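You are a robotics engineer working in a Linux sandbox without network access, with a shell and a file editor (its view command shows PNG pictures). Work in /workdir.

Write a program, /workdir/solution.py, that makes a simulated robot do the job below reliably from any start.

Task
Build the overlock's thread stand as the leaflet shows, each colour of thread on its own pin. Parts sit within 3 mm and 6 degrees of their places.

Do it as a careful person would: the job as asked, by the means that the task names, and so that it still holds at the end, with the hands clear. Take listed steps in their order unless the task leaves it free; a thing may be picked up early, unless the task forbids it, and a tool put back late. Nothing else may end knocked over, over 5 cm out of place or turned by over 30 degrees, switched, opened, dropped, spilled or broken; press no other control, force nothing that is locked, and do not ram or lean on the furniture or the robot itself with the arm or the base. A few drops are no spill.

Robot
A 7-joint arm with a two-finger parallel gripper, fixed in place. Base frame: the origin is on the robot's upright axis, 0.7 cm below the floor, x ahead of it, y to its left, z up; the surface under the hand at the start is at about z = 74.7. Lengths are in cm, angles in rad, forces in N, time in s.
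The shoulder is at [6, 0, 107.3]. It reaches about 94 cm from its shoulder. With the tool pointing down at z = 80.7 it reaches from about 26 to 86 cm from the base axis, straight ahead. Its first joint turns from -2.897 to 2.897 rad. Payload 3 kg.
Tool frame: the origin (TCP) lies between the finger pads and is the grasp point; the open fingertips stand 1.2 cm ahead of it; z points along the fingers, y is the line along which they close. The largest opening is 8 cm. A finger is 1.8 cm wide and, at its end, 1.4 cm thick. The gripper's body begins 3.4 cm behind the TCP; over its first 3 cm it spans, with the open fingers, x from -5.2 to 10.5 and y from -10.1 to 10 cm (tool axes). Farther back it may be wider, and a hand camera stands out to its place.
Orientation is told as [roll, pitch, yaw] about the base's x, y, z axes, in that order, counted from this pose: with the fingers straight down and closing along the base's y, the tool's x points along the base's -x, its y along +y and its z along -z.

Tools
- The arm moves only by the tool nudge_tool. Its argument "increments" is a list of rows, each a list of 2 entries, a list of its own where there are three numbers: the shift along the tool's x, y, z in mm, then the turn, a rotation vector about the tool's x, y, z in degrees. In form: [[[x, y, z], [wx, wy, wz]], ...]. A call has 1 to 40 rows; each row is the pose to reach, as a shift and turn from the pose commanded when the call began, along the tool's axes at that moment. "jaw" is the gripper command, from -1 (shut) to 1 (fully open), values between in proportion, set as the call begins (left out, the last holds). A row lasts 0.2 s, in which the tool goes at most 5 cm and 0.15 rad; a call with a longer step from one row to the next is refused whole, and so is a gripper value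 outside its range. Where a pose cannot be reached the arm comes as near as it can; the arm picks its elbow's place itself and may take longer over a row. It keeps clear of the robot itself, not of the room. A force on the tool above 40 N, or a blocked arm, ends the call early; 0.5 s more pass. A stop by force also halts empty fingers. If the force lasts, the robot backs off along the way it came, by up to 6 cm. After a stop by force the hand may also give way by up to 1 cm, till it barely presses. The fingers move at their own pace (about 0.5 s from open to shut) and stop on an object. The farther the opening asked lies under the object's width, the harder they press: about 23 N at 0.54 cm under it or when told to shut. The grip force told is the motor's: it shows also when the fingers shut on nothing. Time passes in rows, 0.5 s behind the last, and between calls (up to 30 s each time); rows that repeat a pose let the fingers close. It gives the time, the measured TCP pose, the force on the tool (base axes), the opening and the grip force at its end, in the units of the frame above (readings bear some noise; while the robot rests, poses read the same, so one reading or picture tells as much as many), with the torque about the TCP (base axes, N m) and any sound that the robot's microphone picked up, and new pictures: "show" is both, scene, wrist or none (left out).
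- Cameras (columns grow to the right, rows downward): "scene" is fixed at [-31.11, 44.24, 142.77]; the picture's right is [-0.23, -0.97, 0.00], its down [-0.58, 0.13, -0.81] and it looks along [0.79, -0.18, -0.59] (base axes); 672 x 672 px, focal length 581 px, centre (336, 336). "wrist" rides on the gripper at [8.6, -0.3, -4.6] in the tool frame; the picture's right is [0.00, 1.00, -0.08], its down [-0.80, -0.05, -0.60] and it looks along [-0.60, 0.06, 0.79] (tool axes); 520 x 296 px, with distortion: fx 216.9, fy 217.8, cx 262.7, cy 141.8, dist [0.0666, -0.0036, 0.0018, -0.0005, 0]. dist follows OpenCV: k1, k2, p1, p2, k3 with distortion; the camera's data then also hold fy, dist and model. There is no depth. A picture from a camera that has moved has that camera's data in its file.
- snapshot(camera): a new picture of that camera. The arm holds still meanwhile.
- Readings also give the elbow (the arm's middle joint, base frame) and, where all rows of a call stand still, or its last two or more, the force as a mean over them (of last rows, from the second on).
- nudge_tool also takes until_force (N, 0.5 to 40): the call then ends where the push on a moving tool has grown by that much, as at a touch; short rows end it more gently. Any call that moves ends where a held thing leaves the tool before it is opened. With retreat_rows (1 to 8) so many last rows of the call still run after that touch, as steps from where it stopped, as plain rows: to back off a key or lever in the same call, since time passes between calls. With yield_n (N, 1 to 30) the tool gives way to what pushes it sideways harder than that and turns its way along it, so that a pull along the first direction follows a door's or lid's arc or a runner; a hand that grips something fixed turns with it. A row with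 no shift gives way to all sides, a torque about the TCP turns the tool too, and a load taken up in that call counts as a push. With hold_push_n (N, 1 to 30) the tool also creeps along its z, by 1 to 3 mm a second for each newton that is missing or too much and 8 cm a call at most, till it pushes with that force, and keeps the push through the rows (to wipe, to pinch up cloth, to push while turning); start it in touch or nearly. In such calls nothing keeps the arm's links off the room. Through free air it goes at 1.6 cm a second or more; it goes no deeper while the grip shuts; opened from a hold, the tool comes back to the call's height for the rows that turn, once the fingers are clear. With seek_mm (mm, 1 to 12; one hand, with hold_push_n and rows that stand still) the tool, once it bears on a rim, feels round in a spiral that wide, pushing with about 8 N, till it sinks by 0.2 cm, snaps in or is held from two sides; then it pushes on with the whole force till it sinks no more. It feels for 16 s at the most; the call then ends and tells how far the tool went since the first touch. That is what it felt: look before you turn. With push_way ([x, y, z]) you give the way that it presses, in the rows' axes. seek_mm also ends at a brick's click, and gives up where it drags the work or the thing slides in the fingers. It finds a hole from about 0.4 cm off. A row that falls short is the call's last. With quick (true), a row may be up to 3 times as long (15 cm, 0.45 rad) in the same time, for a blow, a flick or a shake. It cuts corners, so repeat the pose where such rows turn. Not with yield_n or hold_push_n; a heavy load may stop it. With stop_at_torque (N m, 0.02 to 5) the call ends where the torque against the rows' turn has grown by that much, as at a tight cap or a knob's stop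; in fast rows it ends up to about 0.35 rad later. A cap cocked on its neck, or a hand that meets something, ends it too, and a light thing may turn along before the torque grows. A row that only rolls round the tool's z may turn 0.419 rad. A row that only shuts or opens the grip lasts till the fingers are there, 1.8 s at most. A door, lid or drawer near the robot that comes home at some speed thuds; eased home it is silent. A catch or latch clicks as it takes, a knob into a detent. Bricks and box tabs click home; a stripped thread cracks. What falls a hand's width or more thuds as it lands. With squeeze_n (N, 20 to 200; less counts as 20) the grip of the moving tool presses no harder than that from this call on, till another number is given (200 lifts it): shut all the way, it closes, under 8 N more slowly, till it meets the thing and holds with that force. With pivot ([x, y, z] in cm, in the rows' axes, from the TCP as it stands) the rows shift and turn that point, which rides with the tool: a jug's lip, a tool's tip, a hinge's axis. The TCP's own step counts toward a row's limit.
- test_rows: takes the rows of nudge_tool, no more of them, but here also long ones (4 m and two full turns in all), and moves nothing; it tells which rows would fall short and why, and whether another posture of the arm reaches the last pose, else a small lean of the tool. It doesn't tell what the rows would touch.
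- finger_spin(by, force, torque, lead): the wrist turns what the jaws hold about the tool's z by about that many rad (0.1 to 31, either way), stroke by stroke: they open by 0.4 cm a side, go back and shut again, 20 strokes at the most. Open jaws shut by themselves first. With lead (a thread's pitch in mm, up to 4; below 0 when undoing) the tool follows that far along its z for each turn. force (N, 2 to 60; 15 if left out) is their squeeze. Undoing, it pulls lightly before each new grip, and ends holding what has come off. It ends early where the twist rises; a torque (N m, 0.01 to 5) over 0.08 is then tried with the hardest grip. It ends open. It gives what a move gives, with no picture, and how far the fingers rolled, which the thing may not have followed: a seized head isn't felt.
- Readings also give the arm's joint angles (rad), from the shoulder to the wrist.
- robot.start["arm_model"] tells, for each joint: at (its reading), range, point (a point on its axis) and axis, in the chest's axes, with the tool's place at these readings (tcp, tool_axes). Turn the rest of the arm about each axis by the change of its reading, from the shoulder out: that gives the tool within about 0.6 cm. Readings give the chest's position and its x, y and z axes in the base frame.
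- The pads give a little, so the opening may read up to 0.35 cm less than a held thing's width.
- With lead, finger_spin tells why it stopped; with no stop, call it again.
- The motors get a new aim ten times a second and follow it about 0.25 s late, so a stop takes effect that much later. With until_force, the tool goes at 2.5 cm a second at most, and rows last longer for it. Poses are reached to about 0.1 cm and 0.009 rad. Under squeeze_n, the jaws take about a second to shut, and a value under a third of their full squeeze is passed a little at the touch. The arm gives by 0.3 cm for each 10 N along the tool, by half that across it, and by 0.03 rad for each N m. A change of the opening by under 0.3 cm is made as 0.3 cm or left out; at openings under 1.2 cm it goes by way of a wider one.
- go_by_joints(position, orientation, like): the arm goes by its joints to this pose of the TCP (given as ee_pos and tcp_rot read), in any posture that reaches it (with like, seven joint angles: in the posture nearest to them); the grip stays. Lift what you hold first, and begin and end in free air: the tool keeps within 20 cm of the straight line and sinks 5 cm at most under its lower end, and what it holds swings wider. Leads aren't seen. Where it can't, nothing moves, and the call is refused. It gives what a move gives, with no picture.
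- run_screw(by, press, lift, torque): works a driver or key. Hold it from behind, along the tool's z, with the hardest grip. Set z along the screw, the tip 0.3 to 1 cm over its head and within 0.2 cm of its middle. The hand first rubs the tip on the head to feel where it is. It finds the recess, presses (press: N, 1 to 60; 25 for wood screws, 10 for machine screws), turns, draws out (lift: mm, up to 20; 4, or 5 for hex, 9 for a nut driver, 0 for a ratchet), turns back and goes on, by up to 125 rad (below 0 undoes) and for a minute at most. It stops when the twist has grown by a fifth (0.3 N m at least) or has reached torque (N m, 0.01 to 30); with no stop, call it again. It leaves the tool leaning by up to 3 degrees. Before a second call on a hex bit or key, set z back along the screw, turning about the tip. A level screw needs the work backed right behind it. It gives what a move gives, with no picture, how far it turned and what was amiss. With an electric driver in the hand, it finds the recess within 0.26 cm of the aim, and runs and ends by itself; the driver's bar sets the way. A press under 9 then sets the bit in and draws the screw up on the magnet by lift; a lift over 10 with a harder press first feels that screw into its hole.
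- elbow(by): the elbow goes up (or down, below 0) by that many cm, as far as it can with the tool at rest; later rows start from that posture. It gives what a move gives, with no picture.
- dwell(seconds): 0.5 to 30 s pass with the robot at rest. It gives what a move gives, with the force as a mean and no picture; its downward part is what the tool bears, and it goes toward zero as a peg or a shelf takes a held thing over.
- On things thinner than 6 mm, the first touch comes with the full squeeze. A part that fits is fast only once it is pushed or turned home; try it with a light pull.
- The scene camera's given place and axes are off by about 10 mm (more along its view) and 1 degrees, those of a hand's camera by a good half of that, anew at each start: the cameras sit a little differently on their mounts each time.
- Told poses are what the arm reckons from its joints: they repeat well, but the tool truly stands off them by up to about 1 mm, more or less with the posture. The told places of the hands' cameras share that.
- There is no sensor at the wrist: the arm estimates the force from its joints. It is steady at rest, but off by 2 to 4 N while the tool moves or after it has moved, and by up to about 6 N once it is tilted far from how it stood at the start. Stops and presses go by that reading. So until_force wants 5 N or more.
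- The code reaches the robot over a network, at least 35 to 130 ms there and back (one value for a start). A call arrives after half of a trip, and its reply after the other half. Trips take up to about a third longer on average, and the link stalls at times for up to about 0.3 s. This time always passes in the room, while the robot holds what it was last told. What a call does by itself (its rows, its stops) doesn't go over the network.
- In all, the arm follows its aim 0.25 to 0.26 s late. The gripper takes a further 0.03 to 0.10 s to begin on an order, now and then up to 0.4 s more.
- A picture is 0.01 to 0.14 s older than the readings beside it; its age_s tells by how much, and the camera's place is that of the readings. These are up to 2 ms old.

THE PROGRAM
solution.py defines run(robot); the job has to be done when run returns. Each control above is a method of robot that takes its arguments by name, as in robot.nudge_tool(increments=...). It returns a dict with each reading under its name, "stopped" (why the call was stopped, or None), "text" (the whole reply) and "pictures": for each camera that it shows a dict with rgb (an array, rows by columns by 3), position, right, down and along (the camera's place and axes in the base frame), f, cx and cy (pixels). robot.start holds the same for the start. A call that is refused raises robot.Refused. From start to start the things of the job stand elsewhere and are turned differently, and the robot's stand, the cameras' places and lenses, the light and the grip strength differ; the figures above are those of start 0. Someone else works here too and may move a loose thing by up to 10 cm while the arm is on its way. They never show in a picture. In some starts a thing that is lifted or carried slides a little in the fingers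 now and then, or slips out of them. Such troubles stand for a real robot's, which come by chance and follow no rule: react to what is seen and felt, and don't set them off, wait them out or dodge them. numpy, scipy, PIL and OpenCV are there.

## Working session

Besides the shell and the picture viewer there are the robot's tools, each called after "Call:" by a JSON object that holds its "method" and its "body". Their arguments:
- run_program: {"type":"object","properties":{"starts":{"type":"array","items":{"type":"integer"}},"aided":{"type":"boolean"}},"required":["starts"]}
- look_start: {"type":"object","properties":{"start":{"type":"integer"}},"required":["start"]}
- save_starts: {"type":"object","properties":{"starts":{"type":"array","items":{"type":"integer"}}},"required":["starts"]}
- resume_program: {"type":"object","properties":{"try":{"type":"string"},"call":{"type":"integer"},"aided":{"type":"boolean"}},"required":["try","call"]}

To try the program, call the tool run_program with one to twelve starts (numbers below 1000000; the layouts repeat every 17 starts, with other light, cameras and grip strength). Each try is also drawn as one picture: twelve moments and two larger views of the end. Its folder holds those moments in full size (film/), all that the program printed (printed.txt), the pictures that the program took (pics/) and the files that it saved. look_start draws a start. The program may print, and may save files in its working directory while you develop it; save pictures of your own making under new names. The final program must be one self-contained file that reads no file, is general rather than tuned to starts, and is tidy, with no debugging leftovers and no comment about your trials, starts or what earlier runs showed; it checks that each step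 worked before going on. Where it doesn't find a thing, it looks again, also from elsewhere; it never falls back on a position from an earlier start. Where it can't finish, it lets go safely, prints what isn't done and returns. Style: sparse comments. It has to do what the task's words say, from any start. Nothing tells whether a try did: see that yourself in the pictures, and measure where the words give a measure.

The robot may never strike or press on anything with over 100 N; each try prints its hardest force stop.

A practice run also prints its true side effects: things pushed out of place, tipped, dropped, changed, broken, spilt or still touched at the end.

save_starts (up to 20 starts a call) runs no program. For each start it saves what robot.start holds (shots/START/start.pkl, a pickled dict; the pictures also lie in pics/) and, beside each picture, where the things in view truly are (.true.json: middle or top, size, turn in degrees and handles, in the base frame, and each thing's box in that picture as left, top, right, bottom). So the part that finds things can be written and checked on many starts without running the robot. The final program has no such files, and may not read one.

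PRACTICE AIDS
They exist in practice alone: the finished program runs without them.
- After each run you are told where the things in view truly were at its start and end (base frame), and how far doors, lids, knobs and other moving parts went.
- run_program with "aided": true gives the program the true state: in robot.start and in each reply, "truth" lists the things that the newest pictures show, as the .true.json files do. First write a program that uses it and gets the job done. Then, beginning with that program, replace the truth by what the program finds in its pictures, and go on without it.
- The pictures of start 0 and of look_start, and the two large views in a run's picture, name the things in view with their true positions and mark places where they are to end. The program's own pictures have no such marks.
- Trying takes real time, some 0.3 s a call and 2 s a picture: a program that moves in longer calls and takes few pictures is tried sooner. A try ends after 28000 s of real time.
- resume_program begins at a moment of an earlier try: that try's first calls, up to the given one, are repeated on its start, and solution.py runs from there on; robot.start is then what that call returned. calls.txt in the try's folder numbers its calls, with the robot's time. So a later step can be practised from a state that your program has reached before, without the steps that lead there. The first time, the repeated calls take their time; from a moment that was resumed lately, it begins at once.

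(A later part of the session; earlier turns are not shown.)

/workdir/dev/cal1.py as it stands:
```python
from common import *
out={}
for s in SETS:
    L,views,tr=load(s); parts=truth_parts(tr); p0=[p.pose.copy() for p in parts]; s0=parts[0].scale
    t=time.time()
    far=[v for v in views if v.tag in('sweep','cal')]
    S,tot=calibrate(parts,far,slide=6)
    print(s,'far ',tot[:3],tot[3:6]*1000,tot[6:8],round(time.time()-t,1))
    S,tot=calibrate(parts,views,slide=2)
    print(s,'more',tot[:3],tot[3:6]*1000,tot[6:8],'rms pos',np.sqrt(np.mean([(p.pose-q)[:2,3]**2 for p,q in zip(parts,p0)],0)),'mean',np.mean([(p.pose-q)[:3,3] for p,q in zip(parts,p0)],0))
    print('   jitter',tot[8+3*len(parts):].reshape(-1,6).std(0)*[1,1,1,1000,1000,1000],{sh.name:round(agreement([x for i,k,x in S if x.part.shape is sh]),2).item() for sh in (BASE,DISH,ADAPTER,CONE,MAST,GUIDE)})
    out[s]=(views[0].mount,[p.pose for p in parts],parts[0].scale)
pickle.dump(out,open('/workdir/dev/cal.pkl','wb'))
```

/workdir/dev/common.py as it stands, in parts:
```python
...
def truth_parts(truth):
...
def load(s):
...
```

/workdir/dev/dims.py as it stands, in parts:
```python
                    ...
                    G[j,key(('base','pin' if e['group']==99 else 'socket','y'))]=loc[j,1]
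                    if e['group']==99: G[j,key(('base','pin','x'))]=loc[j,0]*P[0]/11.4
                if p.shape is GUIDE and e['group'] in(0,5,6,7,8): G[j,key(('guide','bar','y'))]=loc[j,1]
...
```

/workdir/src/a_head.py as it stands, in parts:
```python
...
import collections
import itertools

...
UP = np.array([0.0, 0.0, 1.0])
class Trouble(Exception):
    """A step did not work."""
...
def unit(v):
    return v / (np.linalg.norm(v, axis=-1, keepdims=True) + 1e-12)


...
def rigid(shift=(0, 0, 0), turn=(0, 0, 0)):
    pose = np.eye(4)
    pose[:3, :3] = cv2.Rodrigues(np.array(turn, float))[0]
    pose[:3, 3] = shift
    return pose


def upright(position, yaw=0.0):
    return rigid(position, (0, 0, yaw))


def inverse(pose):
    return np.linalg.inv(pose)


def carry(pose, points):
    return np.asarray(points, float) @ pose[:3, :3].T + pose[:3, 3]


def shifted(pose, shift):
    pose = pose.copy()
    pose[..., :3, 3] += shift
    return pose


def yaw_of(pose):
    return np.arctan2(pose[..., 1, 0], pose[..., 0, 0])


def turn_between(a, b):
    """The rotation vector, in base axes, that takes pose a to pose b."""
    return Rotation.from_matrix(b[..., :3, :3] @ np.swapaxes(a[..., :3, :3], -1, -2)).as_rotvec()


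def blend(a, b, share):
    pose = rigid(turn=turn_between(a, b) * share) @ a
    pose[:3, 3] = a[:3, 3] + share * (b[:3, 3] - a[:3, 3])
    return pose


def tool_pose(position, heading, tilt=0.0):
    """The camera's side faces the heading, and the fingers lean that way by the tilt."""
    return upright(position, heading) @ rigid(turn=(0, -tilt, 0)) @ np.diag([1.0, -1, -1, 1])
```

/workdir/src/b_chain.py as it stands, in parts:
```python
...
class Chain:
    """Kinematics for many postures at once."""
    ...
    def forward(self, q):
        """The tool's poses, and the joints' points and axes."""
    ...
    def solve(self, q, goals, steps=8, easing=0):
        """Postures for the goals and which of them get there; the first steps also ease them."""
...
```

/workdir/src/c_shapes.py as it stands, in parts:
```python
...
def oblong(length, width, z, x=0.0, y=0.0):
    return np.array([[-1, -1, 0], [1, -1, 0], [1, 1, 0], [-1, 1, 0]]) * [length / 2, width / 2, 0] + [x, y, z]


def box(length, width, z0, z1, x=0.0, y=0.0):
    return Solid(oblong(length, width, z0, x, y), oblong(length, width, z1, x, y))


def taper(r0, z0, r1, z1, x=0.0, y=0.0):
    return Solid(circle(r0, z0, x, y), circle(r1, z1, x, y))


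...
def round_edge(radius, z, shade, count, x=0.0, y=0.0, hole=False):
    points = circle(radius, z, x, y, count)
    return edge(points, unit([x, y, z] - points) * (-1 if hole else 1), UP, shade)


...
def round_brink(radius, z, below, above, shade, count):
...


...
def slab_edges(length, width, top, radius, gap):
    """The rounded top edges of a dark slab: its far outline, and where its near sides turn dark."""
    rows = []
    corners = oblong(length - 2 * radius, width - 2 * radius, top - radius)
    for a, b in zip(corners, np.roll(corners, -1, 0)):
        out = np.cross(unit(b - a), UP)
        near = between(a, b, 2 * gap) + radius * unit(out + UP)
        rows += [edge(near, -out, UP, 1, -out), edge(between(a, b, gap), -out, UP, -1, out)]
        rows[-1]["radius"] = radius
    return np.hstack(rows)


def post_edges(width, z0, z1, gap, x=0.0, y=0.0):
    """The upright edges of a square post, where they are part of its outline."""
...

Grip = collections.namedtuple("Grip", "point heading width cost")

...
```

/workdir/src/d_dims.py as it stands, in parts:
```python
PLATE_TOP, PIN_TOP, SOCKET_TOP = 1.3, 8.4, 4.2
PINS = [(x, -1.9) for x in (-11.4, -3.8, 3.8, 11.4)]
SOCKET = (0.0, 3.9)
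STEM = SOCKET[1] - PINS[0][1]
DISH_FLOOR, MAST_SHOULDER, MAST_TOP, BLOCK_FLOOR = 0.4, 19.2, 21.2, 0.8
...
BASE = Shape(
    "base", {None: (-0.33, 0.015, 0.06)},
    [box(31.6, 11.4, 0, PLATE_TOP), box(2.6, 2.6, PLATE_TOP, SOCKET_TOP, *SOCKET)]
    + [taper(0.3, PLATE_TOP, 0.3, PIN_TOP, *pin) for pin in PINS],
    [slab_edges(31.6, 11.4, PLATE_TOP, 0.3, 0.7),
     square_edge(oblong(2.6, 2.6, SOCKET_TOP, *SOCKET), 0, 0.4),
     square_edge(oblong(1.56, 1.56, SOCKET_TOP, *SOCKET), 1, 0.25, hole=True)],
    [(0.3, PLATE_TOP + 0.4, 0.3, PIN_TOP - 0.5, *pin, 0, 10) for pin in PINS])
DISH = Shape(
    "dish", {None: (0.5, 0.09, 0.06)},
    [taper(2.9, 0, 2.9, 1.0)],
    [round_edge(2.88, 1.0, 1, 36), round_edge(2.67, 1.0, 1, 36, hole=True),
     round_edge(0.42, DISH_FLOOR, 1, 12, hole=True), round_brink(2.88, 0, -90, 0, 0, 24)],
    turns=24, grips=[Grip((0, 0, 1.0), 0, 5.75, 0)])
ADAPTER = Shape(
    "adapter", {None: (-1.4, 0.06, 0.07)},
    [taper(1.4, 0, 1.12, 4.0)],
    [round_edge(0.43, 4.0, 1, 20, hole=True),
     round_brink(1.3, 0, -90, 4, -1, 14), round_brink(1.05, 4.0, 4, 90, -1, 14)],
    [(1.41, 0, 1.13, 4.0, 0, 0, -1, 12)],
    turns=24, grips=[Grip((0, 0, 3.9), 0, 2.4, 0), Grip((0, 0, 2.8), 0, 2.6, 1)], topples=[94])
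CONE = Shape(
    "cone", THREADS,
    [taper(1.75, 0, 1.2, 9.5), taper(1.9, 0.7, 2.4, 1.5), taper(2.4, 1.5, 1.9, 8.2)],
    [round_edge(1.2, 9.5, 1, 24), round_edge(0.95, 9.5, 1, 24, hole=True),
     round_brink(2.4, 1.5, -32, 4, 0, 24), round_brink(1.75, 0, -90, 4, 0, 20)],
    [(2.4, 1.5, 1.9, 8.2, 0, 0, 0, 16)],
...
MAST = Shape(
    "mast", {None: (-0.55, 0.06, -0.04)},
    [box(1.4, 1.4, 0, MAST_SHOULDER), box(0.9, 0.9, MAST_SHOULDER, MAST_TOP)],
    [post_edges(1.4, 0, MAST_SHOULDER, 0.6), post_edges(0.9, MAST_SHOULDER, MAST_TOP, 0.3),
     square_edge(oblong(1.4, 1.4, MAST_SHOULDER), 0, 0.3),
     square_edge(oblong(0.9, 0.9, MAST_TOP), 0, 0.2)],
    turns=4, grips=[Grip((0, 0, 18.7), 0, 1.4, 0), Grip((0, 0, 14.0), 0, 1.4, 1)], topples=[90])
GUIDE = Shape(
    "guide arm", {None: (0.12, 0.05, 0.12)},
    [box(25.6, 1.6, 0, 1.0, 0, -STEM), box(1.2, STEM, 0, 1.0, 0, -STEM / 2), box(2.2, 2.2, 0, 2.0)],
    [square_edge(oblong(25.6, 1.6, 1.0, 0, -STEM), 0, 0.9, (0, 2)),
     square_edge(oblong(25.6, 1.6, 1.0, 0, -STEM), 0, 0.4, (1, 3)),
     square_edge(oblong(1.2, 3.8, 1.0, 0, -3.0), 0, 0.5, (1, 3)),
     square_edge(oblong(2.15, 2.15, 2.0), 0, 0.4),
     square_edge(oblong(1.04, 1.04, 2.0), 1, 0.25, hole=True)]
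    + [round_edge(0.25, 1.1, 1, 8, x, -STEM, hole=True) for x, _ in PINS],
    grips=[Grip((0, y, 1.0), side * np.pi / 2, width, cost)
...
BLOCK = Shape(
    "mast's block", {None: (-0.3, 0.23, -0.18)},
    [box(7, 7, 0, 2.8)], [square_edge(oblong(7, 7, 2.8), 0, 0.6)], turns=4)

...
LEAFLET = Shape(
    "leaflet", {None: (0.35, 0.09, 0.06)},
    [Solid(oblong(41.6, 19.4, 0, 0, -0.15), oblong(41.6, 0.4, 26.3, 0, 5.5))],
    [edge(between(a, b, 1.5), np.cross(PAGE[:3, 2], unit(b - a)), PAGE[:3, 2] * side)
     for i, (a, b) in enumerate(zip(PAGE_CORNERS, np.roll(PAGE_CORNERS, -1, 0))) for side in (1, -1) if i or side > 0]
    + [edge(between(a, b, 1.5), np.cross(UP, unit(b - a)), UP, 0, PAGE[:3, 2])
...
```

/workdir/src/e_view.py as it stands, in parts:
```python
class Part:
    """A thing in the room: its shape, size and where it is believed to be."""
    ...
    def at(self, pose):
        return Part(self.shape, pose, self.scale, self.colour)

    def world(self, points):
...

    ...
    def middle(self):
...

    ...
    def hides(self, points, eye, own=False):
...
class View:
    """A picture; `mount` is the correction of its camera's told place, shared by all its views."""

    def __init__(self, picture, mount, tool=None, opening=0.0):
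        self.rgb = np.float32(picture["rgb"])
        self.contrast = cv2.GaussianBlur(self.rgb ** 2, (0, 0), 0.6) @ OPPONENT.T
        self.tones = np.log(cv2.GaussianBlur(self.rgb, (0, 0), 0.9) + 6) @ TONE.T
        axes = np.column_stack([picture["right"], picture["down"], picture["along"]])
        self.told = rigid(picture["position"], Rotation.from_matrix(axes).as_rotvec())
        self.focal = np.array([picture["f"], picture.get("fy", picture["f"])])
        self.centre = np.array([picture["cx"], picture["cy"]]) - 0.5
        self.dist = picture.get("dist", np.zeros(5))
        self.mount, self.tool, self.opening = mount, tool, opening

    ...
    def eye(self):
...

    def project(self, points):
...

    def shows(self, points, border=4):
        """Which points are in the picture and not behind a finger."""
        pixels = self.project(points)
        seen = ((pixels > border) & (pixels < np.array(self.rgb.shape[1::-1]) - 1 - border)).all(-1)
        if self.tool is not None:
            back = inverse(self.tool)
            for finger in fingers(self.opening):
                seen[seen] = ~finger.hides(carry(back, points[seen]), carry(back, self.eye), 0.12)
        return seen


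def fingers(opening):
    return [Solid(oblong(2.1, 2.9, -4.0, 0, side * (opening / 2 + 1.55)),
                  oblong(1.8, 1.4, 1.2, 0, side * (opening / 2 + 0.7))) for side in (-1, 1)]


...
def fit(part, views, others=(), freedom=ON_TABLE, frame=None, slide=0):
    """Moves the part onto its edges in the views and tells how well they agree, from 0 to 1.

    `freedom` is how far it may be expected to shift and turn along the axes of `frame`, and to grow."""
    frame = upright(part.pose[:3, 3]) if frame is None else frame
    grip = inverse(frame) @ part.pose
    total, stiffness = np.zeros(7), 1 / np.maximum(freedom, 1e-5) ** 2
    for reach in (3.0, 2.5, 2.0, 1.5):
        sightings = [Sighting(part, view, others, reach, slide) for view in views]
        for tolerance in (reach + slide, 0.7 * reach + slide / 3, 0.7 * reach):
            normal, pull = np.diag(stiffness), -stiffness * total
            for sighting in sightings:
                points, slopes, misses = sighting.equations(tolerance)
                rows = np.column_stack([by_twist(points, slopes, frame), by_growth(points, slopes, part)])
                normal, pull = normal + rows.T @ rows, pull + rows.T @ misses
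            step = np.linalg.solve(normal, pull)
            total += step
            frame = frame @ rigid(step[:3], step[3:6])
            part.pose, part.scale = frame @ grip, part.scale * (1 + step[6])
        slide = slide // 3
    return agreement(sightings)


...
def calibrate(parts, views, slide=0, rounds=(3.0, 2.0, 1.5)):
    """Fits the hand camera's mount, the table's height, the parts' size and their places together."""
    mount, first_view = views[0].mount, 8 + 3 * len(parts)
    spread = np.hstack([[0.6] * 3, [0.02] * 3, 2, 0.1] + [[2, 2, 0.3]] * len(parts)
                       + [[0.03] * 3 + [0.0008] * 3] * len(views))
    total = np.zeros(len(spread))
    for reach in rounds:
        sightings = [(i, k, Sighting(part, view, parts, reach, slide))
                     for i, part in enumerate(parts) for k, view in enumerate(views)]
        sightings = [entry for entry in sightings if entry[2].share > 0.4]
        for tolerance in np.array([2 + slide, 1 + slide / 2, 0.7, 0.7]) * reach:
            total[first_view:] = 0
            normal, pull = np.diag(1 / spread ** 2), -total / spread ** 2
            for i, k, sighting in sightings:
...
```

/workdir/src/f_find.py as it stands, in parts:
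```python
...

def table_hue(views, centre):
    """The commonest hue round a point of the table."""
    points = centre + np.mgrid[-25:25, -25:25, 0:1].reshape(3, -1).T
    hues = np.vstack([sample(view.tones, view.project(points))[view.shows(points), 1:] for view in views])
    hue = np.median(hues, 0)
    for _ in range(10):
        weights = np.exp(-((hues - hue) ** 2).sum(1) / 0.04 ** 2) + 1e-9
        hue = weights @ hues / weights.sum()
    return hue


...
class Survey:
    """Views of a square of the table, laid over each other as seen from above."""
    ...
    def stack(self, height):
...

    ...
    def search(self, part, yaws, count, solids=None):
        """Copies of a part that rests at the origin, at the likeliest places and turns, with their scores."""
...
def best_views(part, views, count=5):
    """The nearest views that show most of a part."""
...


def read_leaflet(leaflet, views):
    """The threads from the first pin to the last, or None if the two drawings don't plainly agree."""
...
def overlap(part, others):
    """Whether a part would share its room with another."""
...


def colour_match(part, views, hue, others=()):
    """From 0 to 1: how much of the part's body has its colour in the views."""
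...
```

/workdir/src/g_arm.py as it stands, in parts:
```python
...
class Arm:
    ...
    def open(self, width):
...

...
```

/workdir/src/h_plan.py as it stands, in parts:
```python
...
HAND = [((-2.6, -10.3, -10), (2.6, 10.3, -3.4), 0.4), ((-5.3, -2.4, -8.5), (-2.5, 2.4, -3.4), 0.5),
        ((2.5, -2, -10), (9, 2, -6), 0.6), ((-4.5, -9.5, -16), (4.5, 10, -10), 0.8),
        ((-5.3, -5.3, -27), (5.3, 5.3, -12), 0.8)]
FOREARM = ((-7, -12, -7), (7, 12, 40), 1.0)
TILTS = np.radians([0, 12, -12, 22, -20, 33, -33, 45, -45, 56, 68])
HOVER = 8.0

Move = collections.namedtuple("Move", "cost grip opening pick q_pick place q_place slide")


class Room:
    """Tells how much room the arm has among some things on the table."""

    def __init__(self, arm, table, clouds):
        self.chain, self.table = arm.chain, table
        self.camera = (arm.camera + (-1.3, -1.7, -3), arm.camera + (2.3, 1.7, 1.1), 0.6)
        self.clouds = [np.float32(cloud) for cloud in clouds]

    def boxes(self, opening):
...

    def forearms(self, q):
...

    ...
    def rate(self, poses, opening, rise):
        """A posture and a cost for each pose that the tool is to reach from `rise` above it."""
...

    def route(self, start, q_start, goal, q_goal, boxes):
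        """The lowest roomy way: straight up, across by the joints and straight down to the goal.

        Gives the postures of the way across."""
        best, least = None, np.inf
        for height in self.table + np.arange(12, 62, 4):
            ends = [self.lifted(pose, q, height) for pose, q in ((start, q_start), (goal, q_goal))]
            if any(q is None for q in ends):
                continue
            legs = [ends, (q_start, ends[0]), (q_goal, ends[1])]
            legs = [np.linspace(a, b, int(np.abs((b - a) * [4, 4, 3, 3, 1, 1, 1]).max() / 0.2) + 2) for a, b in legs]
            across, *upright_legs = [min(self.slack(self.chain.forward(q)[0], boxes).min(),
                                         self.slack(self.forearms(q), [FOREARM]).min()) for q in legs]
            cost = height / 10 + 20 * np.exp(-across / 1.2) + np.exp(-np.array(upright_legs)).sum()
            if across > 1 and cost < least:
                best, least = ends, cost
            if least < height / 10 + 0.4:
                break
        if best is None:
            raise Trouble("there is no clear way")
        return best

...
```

```bash
cd /workdir; python - <<'E'
s=open('src/d_dims.py').read()
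for a,b in [("(x, -1.9) for x in (-11.4, -3.8, 3.8, 11.4)","(x, -1.86) for x in (-11.45, -3.82, 3.82, 11.45)"),("(0.0, 3.9)","(0.0, 3.93)"),
("slab_edges(31.6, 11.4,","slab_edges(31.7, 11.5,"),("round_edge(1.2, 9.5","round_edge(1.26, 9.5"),("round_edge(0.95, 9.5","round_edge(0.92, 9.5"),
("round_brink(2.4, 1.5,","round_brink(2.34, 1.36,"),("round_edge(2.88, 1.0,","round_edge(2.91, 1.02,"),("round_edge(2.67","round_edge(2.62"),("round_brink(2.88, 0","round_brink(2.84, 0"),
("round_brink(1.3, 0","round_brink(1.35, 0"),("round_brink(1.05, 4.0","round_brink(1.05, 3.88"),("(1.41, 0, 1.13, 4.0","(1.43, 0, 1.16, 4.0"),
("oblong(1.2, 3.8,","oblong(1.13, 3.8,"),("round_edge(0.25, 1.1,","round_edge(0.27, 1.13,"),("post_edges(1.4,","post_edges(1.36,"),("post_edges(0.9,","post_edges(0.87,"),
("oblong(1.4, 1.4, MAST","oblong(1.36, 1.36, MAST"),("oblong(0.9, 0.9, MAST","oblong(0.87, 0.87, MAST"),("oblong(7, 7, 2.8), 0","oblong(6.95, 6.95, 2.8), 0")]:
    assert a in s,a; s=s.replace(a,b)
open('src/d_dims.py','w').write(s)
s=open('src/c_shapes.py').read()
s=s.replace("radius * unit(out + UP)","radius * (0.15 * out + 0.75 * UP)")
open('src/c_shapes.py','w').write(s)
E
python dev/cal1.py | cut -c1-210; python dev/dims.py | sed 's/([0-9.]*)//g' | tr '\n' ';'
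```

```text
0 far  [ 0.287 -0.415  0.29 ] [ 6.598 -1.393  1.419] [-0.01   0.001] 1.5
0 more [ 0.006 -0.012 -0.035] [-0.803 -0.042 -0.041] [ 0.013 -0.   ] rms pos [0.057 0.063] mean [-0.032  0.05   0.003]
   jitter [0.008 0.01  0.011 0.444 0.287 0.301] {'base': 0.58, 'dish': 0.64, 'adapter': 0.78, 'cone': 0.75, 'mast': 0.7, 'guide arm': 0.72}
1 far  [-0.118 -0.05  -0.522] [0.767 4.561 0.389] [-0.132  0.003] 1.7
1 more [ 0.003 -0.001  0.005] [ 0.041 -0.207  0.058] [ 0.04  -0.001] rms pos [0.046 0.076] mean [ 0.025  0.07  -0.092]
   jitter [0.012 0.009 0.013 0.402 0.378 0.336] {'base': 0.53, 'dish': 0.69, 'adapter': 0.83, 'cone': 0.81, 'mast': 0.77, 'guide arm': 0.78}
5 far  [-0.484  0.08  -0.014] [0.619 2.583 5.445] [-0.224  0.004] 1.4
5 more [ 0.009 -0.027 -0.034] [-0.548 -0.333 -0.467] [ 0.059 -0.001] rms pos [0.077 0.046] mean [ 0.064  0.003 -0.165]
   jitter [0.026 0.02  0.018 0.83  0.781 0.693] {'base': 0.53, 'dish': 0.6, 'adapter': 0.69, 'cone': 0.7, 'mast': 0.59, 'guide arm': 0.7}
8 far  [-0.083  0.163 -0.076] [ 2.279 -6.398  1.043] [-0.126  0.004] 1.4
8 more [ 0.011  0.012 -0.034] [-0.033 -0.451 -0.273] [ 0.036 -0.001] rms pos [0.044 0.036] mean [-0.026  0.016 -0.09 ]
   jitter [0.008 0.008 0.012 0.226 0.311 0.231] {'base': 0.54, 'dish': 0.66, 'adapter': 0.8, 'cone': 0.76, 'mast': 0.0, 'guide arm': 0.74}
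9 far  [-0.286 -0.397 -0.461] [3.759 4.509 8.544] [-0.087  0.003] 1.7
9 more [ 0.011  0.011 -0.043] [ 0.088 -0.073  0.019] [ 0.032 -0.   ] rms pos [0.031 0.029] mean [-0.    -0.003 -0.056]
   jitter [0.009 0.006 0.011 0.271 0.22  0.194] {'base': 0.66, 'dish': 0.73, 'adapter': 0.83, 'cone': 0.78, 'mast': 0.85, 'guide arm': 0.79}
12 far  [-0.057 -0.022  1.159] [-5.364 -6.105  0.678] [0.024 0.005] 1.6
12 more [ 0.015 -0.005  0.033] [-0.048 -0.082 -0.182] [-0.044 -0.001] rms pos [0.075 0.053] mean [ 0.067  0.035 -0.02 ]
   jitter [0.01  0.009 0.014 0.202 0.287 0.185] {'base': 0.64, 'dish': 0.62, 'adapter': 0.79, 'cone': 0.75, 'mast': 0.77, 'guide arm': 0.71}
14 far  [-0.023  0.183  0.661] [-5.951 -0.683  1.359] [-0.029  0.004] 1.6
14 more [-0.009 -0.01  -0.002] [-0.191  0.004  0.021] [-0.002 -0.001] rms pos [0.049 0.086] mean [-0.034  0.077 -0.031]
   jitter [0.01  0.008 0.007 0.195 0.248 0.367] {'base': 0.56, 'dish': 0.61, 'adapter': 0.78, 'cone': 0.72, 'mast': 0.7, 'guide arm': 0.76}
; mast's block 0: out -0.005 up -0.017 ; adapter 0: out -0.000 up +0.038 ; adapter 1: out +0.010 up +0.023 ; adapter 2: out +0.010 up -0.012 ; adapter 99: out +0.002 slope +0.005 ; base pin: x +0.061 y +0.005 ; base socket: y -0.008 ; base 0 far: outx +0.006 outy +0.014 up +0.029 ; base 0 near: outx -0.032 outy -0.035 up -0.009 ; base 1: out -0.017 up -0.013 ; base 2: out +0.006 up +0.003 ; base 99: out +0.011 ; cone 0: out +0.003 up +0.013 ; cone 1: out +0.001 up +0.014 ; cone 2: out -0.018 up -0.045 ; cone 3: out -0.001 up -0.051 ; cone 99: out +0.011 slope -0.010 ; dish 0: out +0.000 up +0.022 ; dish 1: out -0.004 up +0.001 ; dish 2: out -0.004 up +0.020 ; dish 3: out -0.071 up -0.065 ; guide arm 0: out -0.016 up +0.014 ; guide arm 1: out -0.022 up +0.004 ; guide arm 2: out -0.002 up -0.015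 ; guide arm 3: out -0.012 up -0.009 ; guide arm 4: out +0.009 up -0.005 ; guide arm 5: out +0.029 up +0.088 ; guide arm 6: out +0.033 up +0.017 ; guide arm 7: out +0.030 up -0.008 ; guide arm 8: out +0.018 up +0.036 ; guide bar: y -0.012 ; mast 0: out -0.004 ; mast 1: out -0.002 ; mast 2: out -0.017 up -0.030 ; mast 3: out -0.008 up -0.041 
```

```bash
cd /workdir; sed -i 's/(-11.45, -3.82, 3.82, 11.45)/(-11.7, -3.9, 3.9, 11.7)/' src/d_dims.py
sed -i "s/if e\['group'\]==99: G\[j,key(('base','pin','x'))\]=loc\[j,0\]\*P\[0\]\/11.4/if e['group']==99: G[j,key(('base','pin','x%d'%round(P[0]\/3.9)))]=loc[j,0]/" dev/dims.py
sed -i "s/^\( *\)if p.shape is GUIDE and e\['group'\] in(0.*/&\n\1if p.shape is GUIDE and e['group']>4: G[j,key(name+('x',))]=loc[j,0]/" dev/dims.py
python dev/cal1.py | grep jitter | cut -c50-210; python dev/dims.py | sed 's/([0-9.]*)//g' | grep "base\|guide"
```

```text
'base': 0.59, 'dish': 0.64, 'adapter': 0.77, 'cone': 0.74, 'mast': 0.71, 'guide arm': 0.78}
'base': 0.54, 'dish': 0.69, 'adapter': 0.83, 'cone': 0.79, 'mast': 0.82, 'guide arm': 0.84}
'base': 0.55, 'dish': 0.6, 'adapter': 0.69, 'cone': 0.69, 'mast': 0.61, 'guide arm': 0.75}
'base': 0.54, 'dish': 0.66, 'adapter': 0.8, 'cone': 0.63, 'mast': 0.0, 'guide arm': 0.8}
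'base': 0.67, 'dish': 0.74, 'adapter': 0.83, 'cone': 0.62, 'mast': 0.85, 'guide arm': 0.84}
'base': 0.67, 'dish': 0.62, 'adapter': 0.78, 'cone': 0.75, 'mast': 0.78, 'guide arm': 0.75}
'base': 0.6, 'dish': 0.61, 'adapter': 0.79, 'cone': 0.72, 'mast': 0.71, 'guide arm': 0.8}
 base pin: x-1 -0.006 x-3 -0.007 x1 -0.005 x3 -0.006 y +0.007 
 base socket: y -0.010 
 base 0 far: outx +0.021 outy +0.015 up +0.026 
 base 0 near: outx -0.025 outy -0.036 up -0.010 
 base 1: out -0.015 up -0.011 
 base 2: out +0.005 up +0.006 
 base 99: out +0.045 
 guide arm 0: out -0.016 up +0.013 
 guide arm 1: out -0.011 up +0.006 
 guide arm 2: out -0.002 up -0.016 
 guide arm 3: out -0.011 up -0.009 
 guide arm 4: out +0.009 up -0.005 
 guide arm 5: out +0.038 up -0.001 x +0.003 
 guide arm 6: out +0.032 up -0.004 x +0.001 
 guide arm 7: out +0.030 up -0.005 x +0.005 
 guide arm 8: out +0.029 up -0.004 x +0.010 
 guide bar: y -0.016 
```

```bash
cd /workdir; python - <<'E'
s=open('src/d_dims.py').read()
for a,b in [("-1.86","-1.85"),("3.93","3.93"),("taper(0.3, PLATE_TOP, 0.3,","taper(0.35, PLATE_TOP, 0.35,"),("(0.3, PLATE_TOP + 0.4, 0.3,","(0.35, PLATE_TOP + 0.4, 0.35,"),("round_edge(0.27, 1.13","round_edge(0.3, 1.12")]:
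    assert a in s,a; s=s.replace(a,b)
open('src/d_dims.py','w').write(s)

s=open('src/e_view.py').read()
s=s.replace('''    total, stiffness = np.zeros(7), 1 / np.maximum(freedom, 1e-5) ** 2
''','''    total, stiffness = np.zeros(7), 1 / np.maximum(freedom, 1e-5) ** 2
    if part.shape.turns == ROUND and abs(grip[2, 2]) > 0.9:
        stiffness[5] = 1e10
''')
s=s.replace('''    spread = np.hstack([[0.6] * 3, [0.02] * 3, 2, 0.1] + [[2, 2, 0.3]] * len(parts)
''','''    spread = np.hstack([[0.6] * 3, [0.02] * 3, 2, 0.1]
                       + [[2, 2, 1e-5 if part.shape.turns == ROUND else 0.3] for part in parts]
''')
s=s.replace("def __init__(self, picture, mount, tool=None, opening=0.0):","def __init__(self, picture, mount, tool, opening):")
s=s.replace("self.mount, self.tool, self.opening = mount, tool, opening","self.mount, self.tool, self.fingers, self.load = mount, tool, fingers(opening), None")
a=s.index("    def shows("); b=s.index("def fingers(")
s=s[:a]+'''    def shows(self, points, border=4):
        """Which points are in the picture, and not behind a finger or the hand's load."""
        pixels = self.project(points)
        seen = ((pixels > border) & (pixels < np.array(self.rgb.shape[1::-1]) - 1 - border)).all(-1)
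        back = inverse(self.tool)
        for finger in self.fingers:
            seen[seen] = ~finger.hides(carry(back, points[seen]), carry(back, self.eye), 0.12)
        if self.load and seen.any():
            seen[seen] = ~self.load.hides(points[seen], self.eye)
        return seen


'''+s[b:]
open('src/e_view.py','w').write(s)
s=open('src/c_shapes.py').read()
s=s.replace('Grip = collections','ROUND = 24\nGrip = collections')
open('src/c_shapes.py','w').write(s)
s=open('src/d_dims.py').read().replace("turns=24","turns=ROUND"); open('src/d_dims.py','w').write(s)
s=open('src/a_head.py').read()
s=s.replace('''def tool_pose(''','''def distance(a, b):
    return np.linalg.norm(a[..., :3, 3] - b[..., :3, 3], axis=-1)


def angle_between(a, b):
    return np.linalg.norm(turn_between(a, b), axis=-1)


def tool_pose(''')
open('src/a_head.py','w').write(s)
E
cat >> src/f_find.py <<'E'


class Bench:
    """What is known of the table and the things on it."""

    REACH = 72

    def __init__(self, views, centre):
        self.hue, self.centre, self.parts = table_hue(views, centre), centre.copy(), []
        survey = Survey(views, self.hue, centre, self.REACH)
        bases = [match for scale in (0.9, 0.95, 1.0, 1.05, 1.1) for match in
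                 survey.search(Part(BASE, np.eye(4), scale), np.arange(0, np.pi, 0.07), 1, BASE.solids[:1])]
        if not bases:
            raise Trouble("the base is not to be seen")
        base = max(bases, key=lambda match: match[0])[1]
        marks = [base] + [part for shape in (DISH, ADAPTER) for score, part in
                          survey.search(Part(shape, np.eye(4), base.scale), [0], 4) if score > 0.5]
        for slide in (8, 4):
            self.calibrate(marks, views, slide)

    @property
    def table(self):
        return self.centre[2]

    def calibrate(self, marks, views, slide):
        calibrate(marks, views, slide)
        self.centre[2], self.scale = marks[0].pose[2, 3], marks[0].scale

    def survey(self, views, around=None, reach=REACH):
        return Survey(views, self.hue, self.centre if around is None else np.append(around[:2], self.table), reach)

    def all(self, shape):
        return [part for part in self.parts if part.shape is shape]

    def credit(self, part, views, **options):
        """Fits a part and tells how well the views bear it out; over SURE it is there."""
        edges = fit(part, views, self.parts, **options)
        return edges * (1 if part.shape is MAST else min(colour_match(part, views, self.hue, self.parts) / 0.55, 1))

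    def find(self, survey, shape, colour=None, count=1, rests=1):
        """Adds the likeliest parts of a kind that are not known yet, and gives them."""
        matches, found = [], []
        for rest in shape.rests[:rests]:
            turns = shape.turns if abs(rest[2, 2]) > 0.9 else 1
            yaws = [0] if turns == ROUND else np.arange(0, 2 * np.pi / turns, 2 / np.ptp(shape.cloud, axis=0).max())
            for score, part in survey.search(Part(shape, rigid(rest[:3, 3] * (self.scale - 1)) @ rest, self.scale, colour),
                                             yaws, count + 4):
                about = upright(part.middle() if turns == 1 and shape is not GUIDE else part.pose[:3, 3])
                for yaw in (0, np.pi) if turns == 1 else (0,):
                    guess = part.at(about @ upright((0, 0, 0), yaw) @ inverse(about) @ part.pose)
                    matches.append((self.credit(guess, best_views(guess, survey.views), slide=6), score, guess))
        for credit, score, part in sorted(matches, key=lambda match: -match[0] * match[1]):
            if len(found) < count and credit > SURE and score > 0.25 and not overlap(part, self.parts):
                trace("found", part, part.pose[:3, 3], round(credit, 2), round(score, 2), "lying" * bool(part.pose[2, 2] < .9))  # DEV
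                self.parts.append(part)
                found.append(part)
        return found

    def find_mast(self, views):
        for block in self.all(BLOCK):
            mast = Part(MAST, shifted(block.pose, UP * BLOCK_FLOOR * self.scale), self.scale)
            if self.credit(mast, best_views(mast, views), freedom=(0.1, 0.1, 0, 0, 0, 0.05, 0)) > SURE:
                self.parts.append(mast)
                return [mast]
        return []

    def find_leaflets(self, survey, facing):
        """Adds the leaflets, by the edge that they turn to the robot."""
        matches = []
        yaws = facing + np.arange(-0.9, 0.9, 0.04)
        for _, front in survey.search(Part(LEAFLET, np.eye(4)), yaws, 8, [box(41.6, 4, 0, 0.4, 0, 2)]):
            for depth, yaw in ((9.5, 0), (9.55, np.pi)):
                leaflet = front.at(front.pose @ upright((0, depth, 0), yaw))
                views = best_views(leaflet, survey.views, 6)
                matches.append((fit(leaflet, views, self.parts, (3, 3, 0, 0, 0, 0.1, 0.04), slide=14), leaflet))
        for credit, leaflet in sorted(matches, key=lambda match: -match[0]):
            if credit > 0.3 and not overlap(leaflet, self.parts):
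                trace("leaflet", leaflet.pose[:3, 3], round(np.degrees(yaw_of(leaflet.pose))), round(leaflet.scale, 3), round(credit, 2))  # DEV
                self.parts.append(leaflet)

    def take_stock(self, views, facing):
        """Finds everything afresh, and tells what is missing."""
        self.parts, missing = [], []
        survey = self.survey(views)
        for shape, count in ((BASE, 1), (GUIDE, 1), (BLOCK, 1), (MAST, 1), (DISH, 4), (ADAPTER, 4), (CONE, 1)):
            for colour in shape.tones:
                found = self.find_mast(views) if shape is MAST else self.find(survey, shape, colour, count)
                if len(found) < count:
                    found += self.find(survey, shape, colour, count - len(found), len(shape.rests))
                missing += [Part(shape, None, self.scale, colour)] * (count - len(found))
        self.find_leaflets(survey, facing)
        inside = ndimage.distance_transform_edt(ndimage.binary_fill_holes(survey.bare > 0.5)) * survey.CELL
        self.spots = survey.grid[::5, ::5][inside[::5, ::5] > 7]
        return missing
E
sed -i 's/^def table_hue/SURE = 0.33\n\n\ndef table_hue/' src/f_find.py
cat > src/g_arm.py <<'E'


# ---------------------------------------------------------------- moving

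HAND_DOWN = np.diag([-1.0, 1, -1, 1])


class Arm:
    """The robot's controls in terms of poses, with its latest readings."""

    def __init__(self, robot):
        self.robot, self.chain, self.mount = robot, Chain(robot.start), np.eye(4)
        self.note(robot.start)
        self.aim = self.pose
        picture = robot.start["pictures"]["wrist"]
        self.camera = carry(inverse(self.pose), picture["position"])
        self.sight = np.array(picture["along"]) @ self.pose[:3, :3]

    def note(self, reply):
        self.pose = rigid(reply["ee_pos"], Rotation.from_euler("xyz", reply["tcp_rot"]).as_rotvec()) @ HAND_DOWN
        self.q, self.opening = np.array(reply["joint angles"]), reply["gripper_width"]
        self.force, self.stopped = np.array(reply["wrist_force"]), reply.get("stopped")
        return reply

    def follow(self, poses, **options):
        steps = inverse(self.aim) @ np.array(poses)
        rows = np.stack([10 * steps[:, :3, 3], Rotation.from_matrix(steps[:, :3, :3]).as_rotvec(degrees=True)], 1)
        return self.note(self.robot.nudge_tool(increments=rows.tolist(), **options))

    def arrive(self, goal):
        if self.stopped or distance(self.pose, goal) > 1.0:
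            self.aim = self.pose
            raise Trouble("the arm was held up")
        self.aim = goal

    def steps(self, goal, pace):
        count = min(40, int(max(distance(self.aim, goal) / pace, angle_between(self.aim, goal) / 0.08)) + 1)
        return [blend(self.aim, goal, (i + 1) / count) for i in range(count)]

    def line(self, goal, pace=1.5):
        """Goes straight to the goal, by at most `pace` a row."""
        self.follow(self.steps(goal, pace))
        self.arrive(goal)

    def lower(self, depth, pace, force):
        """Goes straight down till it touches; tells how far short of the depth it stayed."""
        goal = shifted(self.aim, -UP * depth)
        self.follow(self.steps(goal, pace), until_force=force)
        short = self.pose[2, 3] - goal[2, 3]
        self.aim = shifted(goal, UP * short) if self.stopped else goal
        return short

    def swing(self, q):
        count = int(np.abs((q - self.q) * [1, 1, 1, 1, 0.6, 0.6, 0.3]).max() / 0.9) + 1
        postures = np.linspace(self.q, q, count + 1)[1:]
        for posture, pose in zip(postures, self.chain.forward(postures)[0]):
            angles = Rotation.from_matrix((pose @ HAND_DOWN)[:3, :3]).as_euler("xyz")
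            self.note(self.robot.go_by_joints(position=pose[:3, 3].tolist(), orientation=angles.tolist(),
                                              like=posture.tolist()))
            self.arrive(pose)

    def jaws(self, width):
        self.follow([self.aim], jaw=float(np.clip(width / 4 - 1, -1, 1)))

    def look(self):
        picture = self.follow([self.aim], show="wrist")["pictures"]["wrist"]
        return View(picture, self.mount, self.pose, self.opening)
E
python - <<'E'
s=open('/workdir/src/h_plan.py').read()
a=s.index('Move = collections'); b=s.index('class Room')
s=s[:a]+'''Stop = collections.namedtuple("Stop", "cost pose q")
Grasp = collections.namedtuple("Grasp", "cost part grip opening stop")


class Seat:
    """A place on a carrier. A part enters it from `depth` above and may be left to slide the last stretch."""

    def __init__(self, carrier, point, depth=0.0, slide=0.0):
        self.carrier, self.point, self.depth, self.slide = carrier, point, depth * carrier.scale, slide

    @property
    def pose(self):
        return upright(self.carrier.world(self.point), yaw_of(self.carrier.pose))


'''+s[b:]
a=s.index('    def route(')
s=s[:a]+'''    def route(self, start, goal, boxes):
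        """The lowest roomy way between two stops: straight up, across by the joints and straight down.

        Gives the two stops at the top."""
        best, least = None, np.inf
        for height in np.arange(12, 62, 4):
            tops = [self.lifted(stop, self.table + height, boxes) for stop in (start, goal)]
            if None in tops:
                continue
            count = int(np.abs((tops[1].q - tops[0].q) * [4, 4, 3, 3, 1, 1, 1]).max() / 0.2) + 2
            q = np.linspace(tops[0].q, tops[1].q, count)
            slack = min(self.slack(self.chain.forward(q)[0], boxes).min(), self.slack(self.forearms(q), [FOREARM]).min())
            cost = height / 10 + 20 * np.exp(-slack / 1.2)
            if slack > 1 and cost < least:
                best, least = tops, cost
            if least < height / 10 + 0.4:
                break
        if best is None:
            raise Trouble("there is no clear way")
        return best

    def lifted(self, stop, height, boxes):
        """The stop at a height over another, drawn toward the robot if that is out of reach."""
        inward = unit((self.chain.shoulder - stop.pose[:3, 3]) * [1, 1, 0])
        for pull in (0, 2, 4, 7, 11):
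            shift = UP * max(height - stop.pose[2, 3], 0) + inward * pull
            leg = np.array([shifted(stop.pose, shift * share) for share in np.linspace(0, 1, 9)])
            q, reached = self.chain.solve([stop.q], leg[-1:], 12)
            if reached[0]:
                slack = self.slack(leg, boxes).min(1) if pull else np.zeros(1)
                return Stop(0, leg[-1], q[0]) if slack.min() > min(slack[0], 0.5) - 0.2 else None
        return None

    def landing(self, part, hold, width, seat, bias=0.0):
        """The easiest stop to let go of a part on a seat, held with the tool at `hold` in its axes."""
        opening = min(width + 1.2, 8.0)
        poses = seat.pose @ part.shape.spins @ hold
        short = np.zeros(len(poses))
        while seat.slide:
            slack = self.slack(shifted(poses, short[:, None] * UP), self.boxes(opening)).min(1)
            tight = (slack < 0) & (short < seat.slide)
            if not tight.any():
                break
            short[tight] += 0.1 - slack[tight]
        poses = shifted(poses, short[:, None] * UP)
        q, cost = self.rate(poses, opening, seat.depth + 4)
        cost += 0.3 * short + bias
        return Stop(cost.min(), poses[cost.argmin()], q[cost.argmin()])

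    def grasp(self, part, seat):
        """The easiest way to take a part such that it can be set on the seat."""
        best = Grasp(np.inf, part, None, None, None)
        itself = copy.copy(self)
        itself.table, itself.clouds = -np.inf, [np.float32(part.shape.cloud * part.scale)]
        for grip, tilt in itertools.product(part.shape.grips, TILTS):
            width, cost = grip.width * part.scale, grip.cost + 1.5 * abs(tilt)
            hold = tool_pose(np.array(grip.point) * part.scale, grip.heading, tilt)
            if cost + 3 * (1 - np.cos(tilt)) > best.cost or itself.slack(hold[None], HAND + [self.camera]).min() < 0:
                continue
            poses = part.pose @ part.shape.spins @ hold
            poses = shifted(poses, UP * np.clip(0.08 - self.slack(poses, self.boxes(width)[-4:])[:, :1], 0, 0.9))
            for spare in (2.4, 1.0):
                opening = min(width + spare, 8.0)
                q, costs = self.rate(poses, opening, HOVER)
                i = costs.argmin()
                total = cost + costs[i] + (2.4 - spare)
                if total < best.cost:
                    hold = inverse(part.pose @ part.shape.spins[i]) @ poses[i]
                    total += self.landing(part, hold, width, seat).cost
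                    if total < best.cost:
                        best = Grasp(total, part, grip, opening, Stop(0, poses[i], q[i]))
                if np.isfinite(costs[i]):
                    break
        return best
'''
open('/workdir/src/h_plan.py','w').write(s)
s=open('/workdir/src/a_head.py').read().replace("import itertools","import copy\nimport itertools"); open('/workdir/src/a_head.py','w').write(s)
E
cat > dev/find3.py <<'E'
from common import *
import common
common.trace=lambda *a:(a[0]!='found' or a[3]<.5 or a[4]<.45) and print('   ',*a)
for s in map(int,sys.argv[1:]):
    L,views,tr=load(s); views=[v for v in views if v.tag in('sweep','cal')]; T=truth_parts(tr); t0=time.time()
    p=L[0][1]['pictures']['scene']; c=np.array(p['position'])+np.array(p['along'])*(74.3-p['position'][2])/p['along'][2]
    B=Bench(views,c); miss=B.take_stock(views,np.arctan2(c[1],c[0]-6)-np.pi/2)
    print(s,'missing',[str(m) for m in miss],'worst',max(min([np.linalg.norm((q.pose-p.pose)[:2,3]) for q in T if q.shape is p.shape]+[99]) for p in B.parts if p.shape is not LEAFLET).round(2),[(t['centre'],t['yaw'],round(t['size'][0]/41.6,3)) for t in tr if t['name']=='leaflet'],[read_leaflet(l,views) for l in B.all(LEAFLET)],len(B.spots),round(time.time()-t0))
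E
python dev/find3.py 0 1 5 8 9 12 14
```

```text
    leaflet [60.02  61.184 74.774] -50 1.0 0.9
    leaflet [93.76  32.122 74.774] 130 0.996 0.8
0 missing [] worst 0.2 [([60.1, 61.1, 87.8], -50.0, 1.0)] [['yellow', 'blue', 'red', 'white'], None] 749 17
    leaflet [47.838 88.948 74.832] -37 0.997 0.91
    leaflet [85.134 65.979 74.832] 142 0.983 0.83
1 missing [] worst 0.19 [([47.8, 88.7, 87.9], -37.0, 0.993)] [None, None] 758 16
    leaflet [74.533 59.443 73.354] -54 1.035 0.8
    leaflet [120.973  -1.346  73.354] -54 1.0 0.7
    leaflet [106.747  26.566  73.354] -54 1.025 0.68
5 missing [] worst 0.35 [([74.8, 59.2, 87.5], -54.0, 1.055)] [None, None, None] 745 17
    leaflet [47.508 93.063 74.075] -34 1.038 0.86
    leaflet [90.247 68.084 74.075] 143 1.273 0.61
8 missing [] worst 0.13 [] [None, None] 717 15
    found white cone [92.579 -8.022 74.178] 0.68 0.41 
    leaflet [105.86   18.48   74.178] 123 0.962 0.85
    leaflet [78.931 53.883 74.178] -56 1.006 0.82
9 missing [] worst 0.08 [([79.0, 52.9, 86.9], -56.0, 0.962)] [None, None] 742 16
    leaflet [62.519 77.646 73.522] 147 0.988 0.91
    leaflet [22.384 96.917 73.522] -35 0.99 0.89
    leaflet [85.916 57.323 73.522] 148 0.991 0.58
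12 missing [] worst 0.15 [([22.3, 96.8, 86.4], -35.0, 0.988)] [None, None, None] 843 17
    leaflet [36.368 81.62  74.511] -30 1.048 0.91
    leaflet [78.77  66.47  74.511] 150 1.039 0.71
14 missing [] worst 0.18 [([36.4, 81.5, 88.3], -30.0, 1.046)] [['yellow', 'red', 'blue', 'white'], None] 742 17
```

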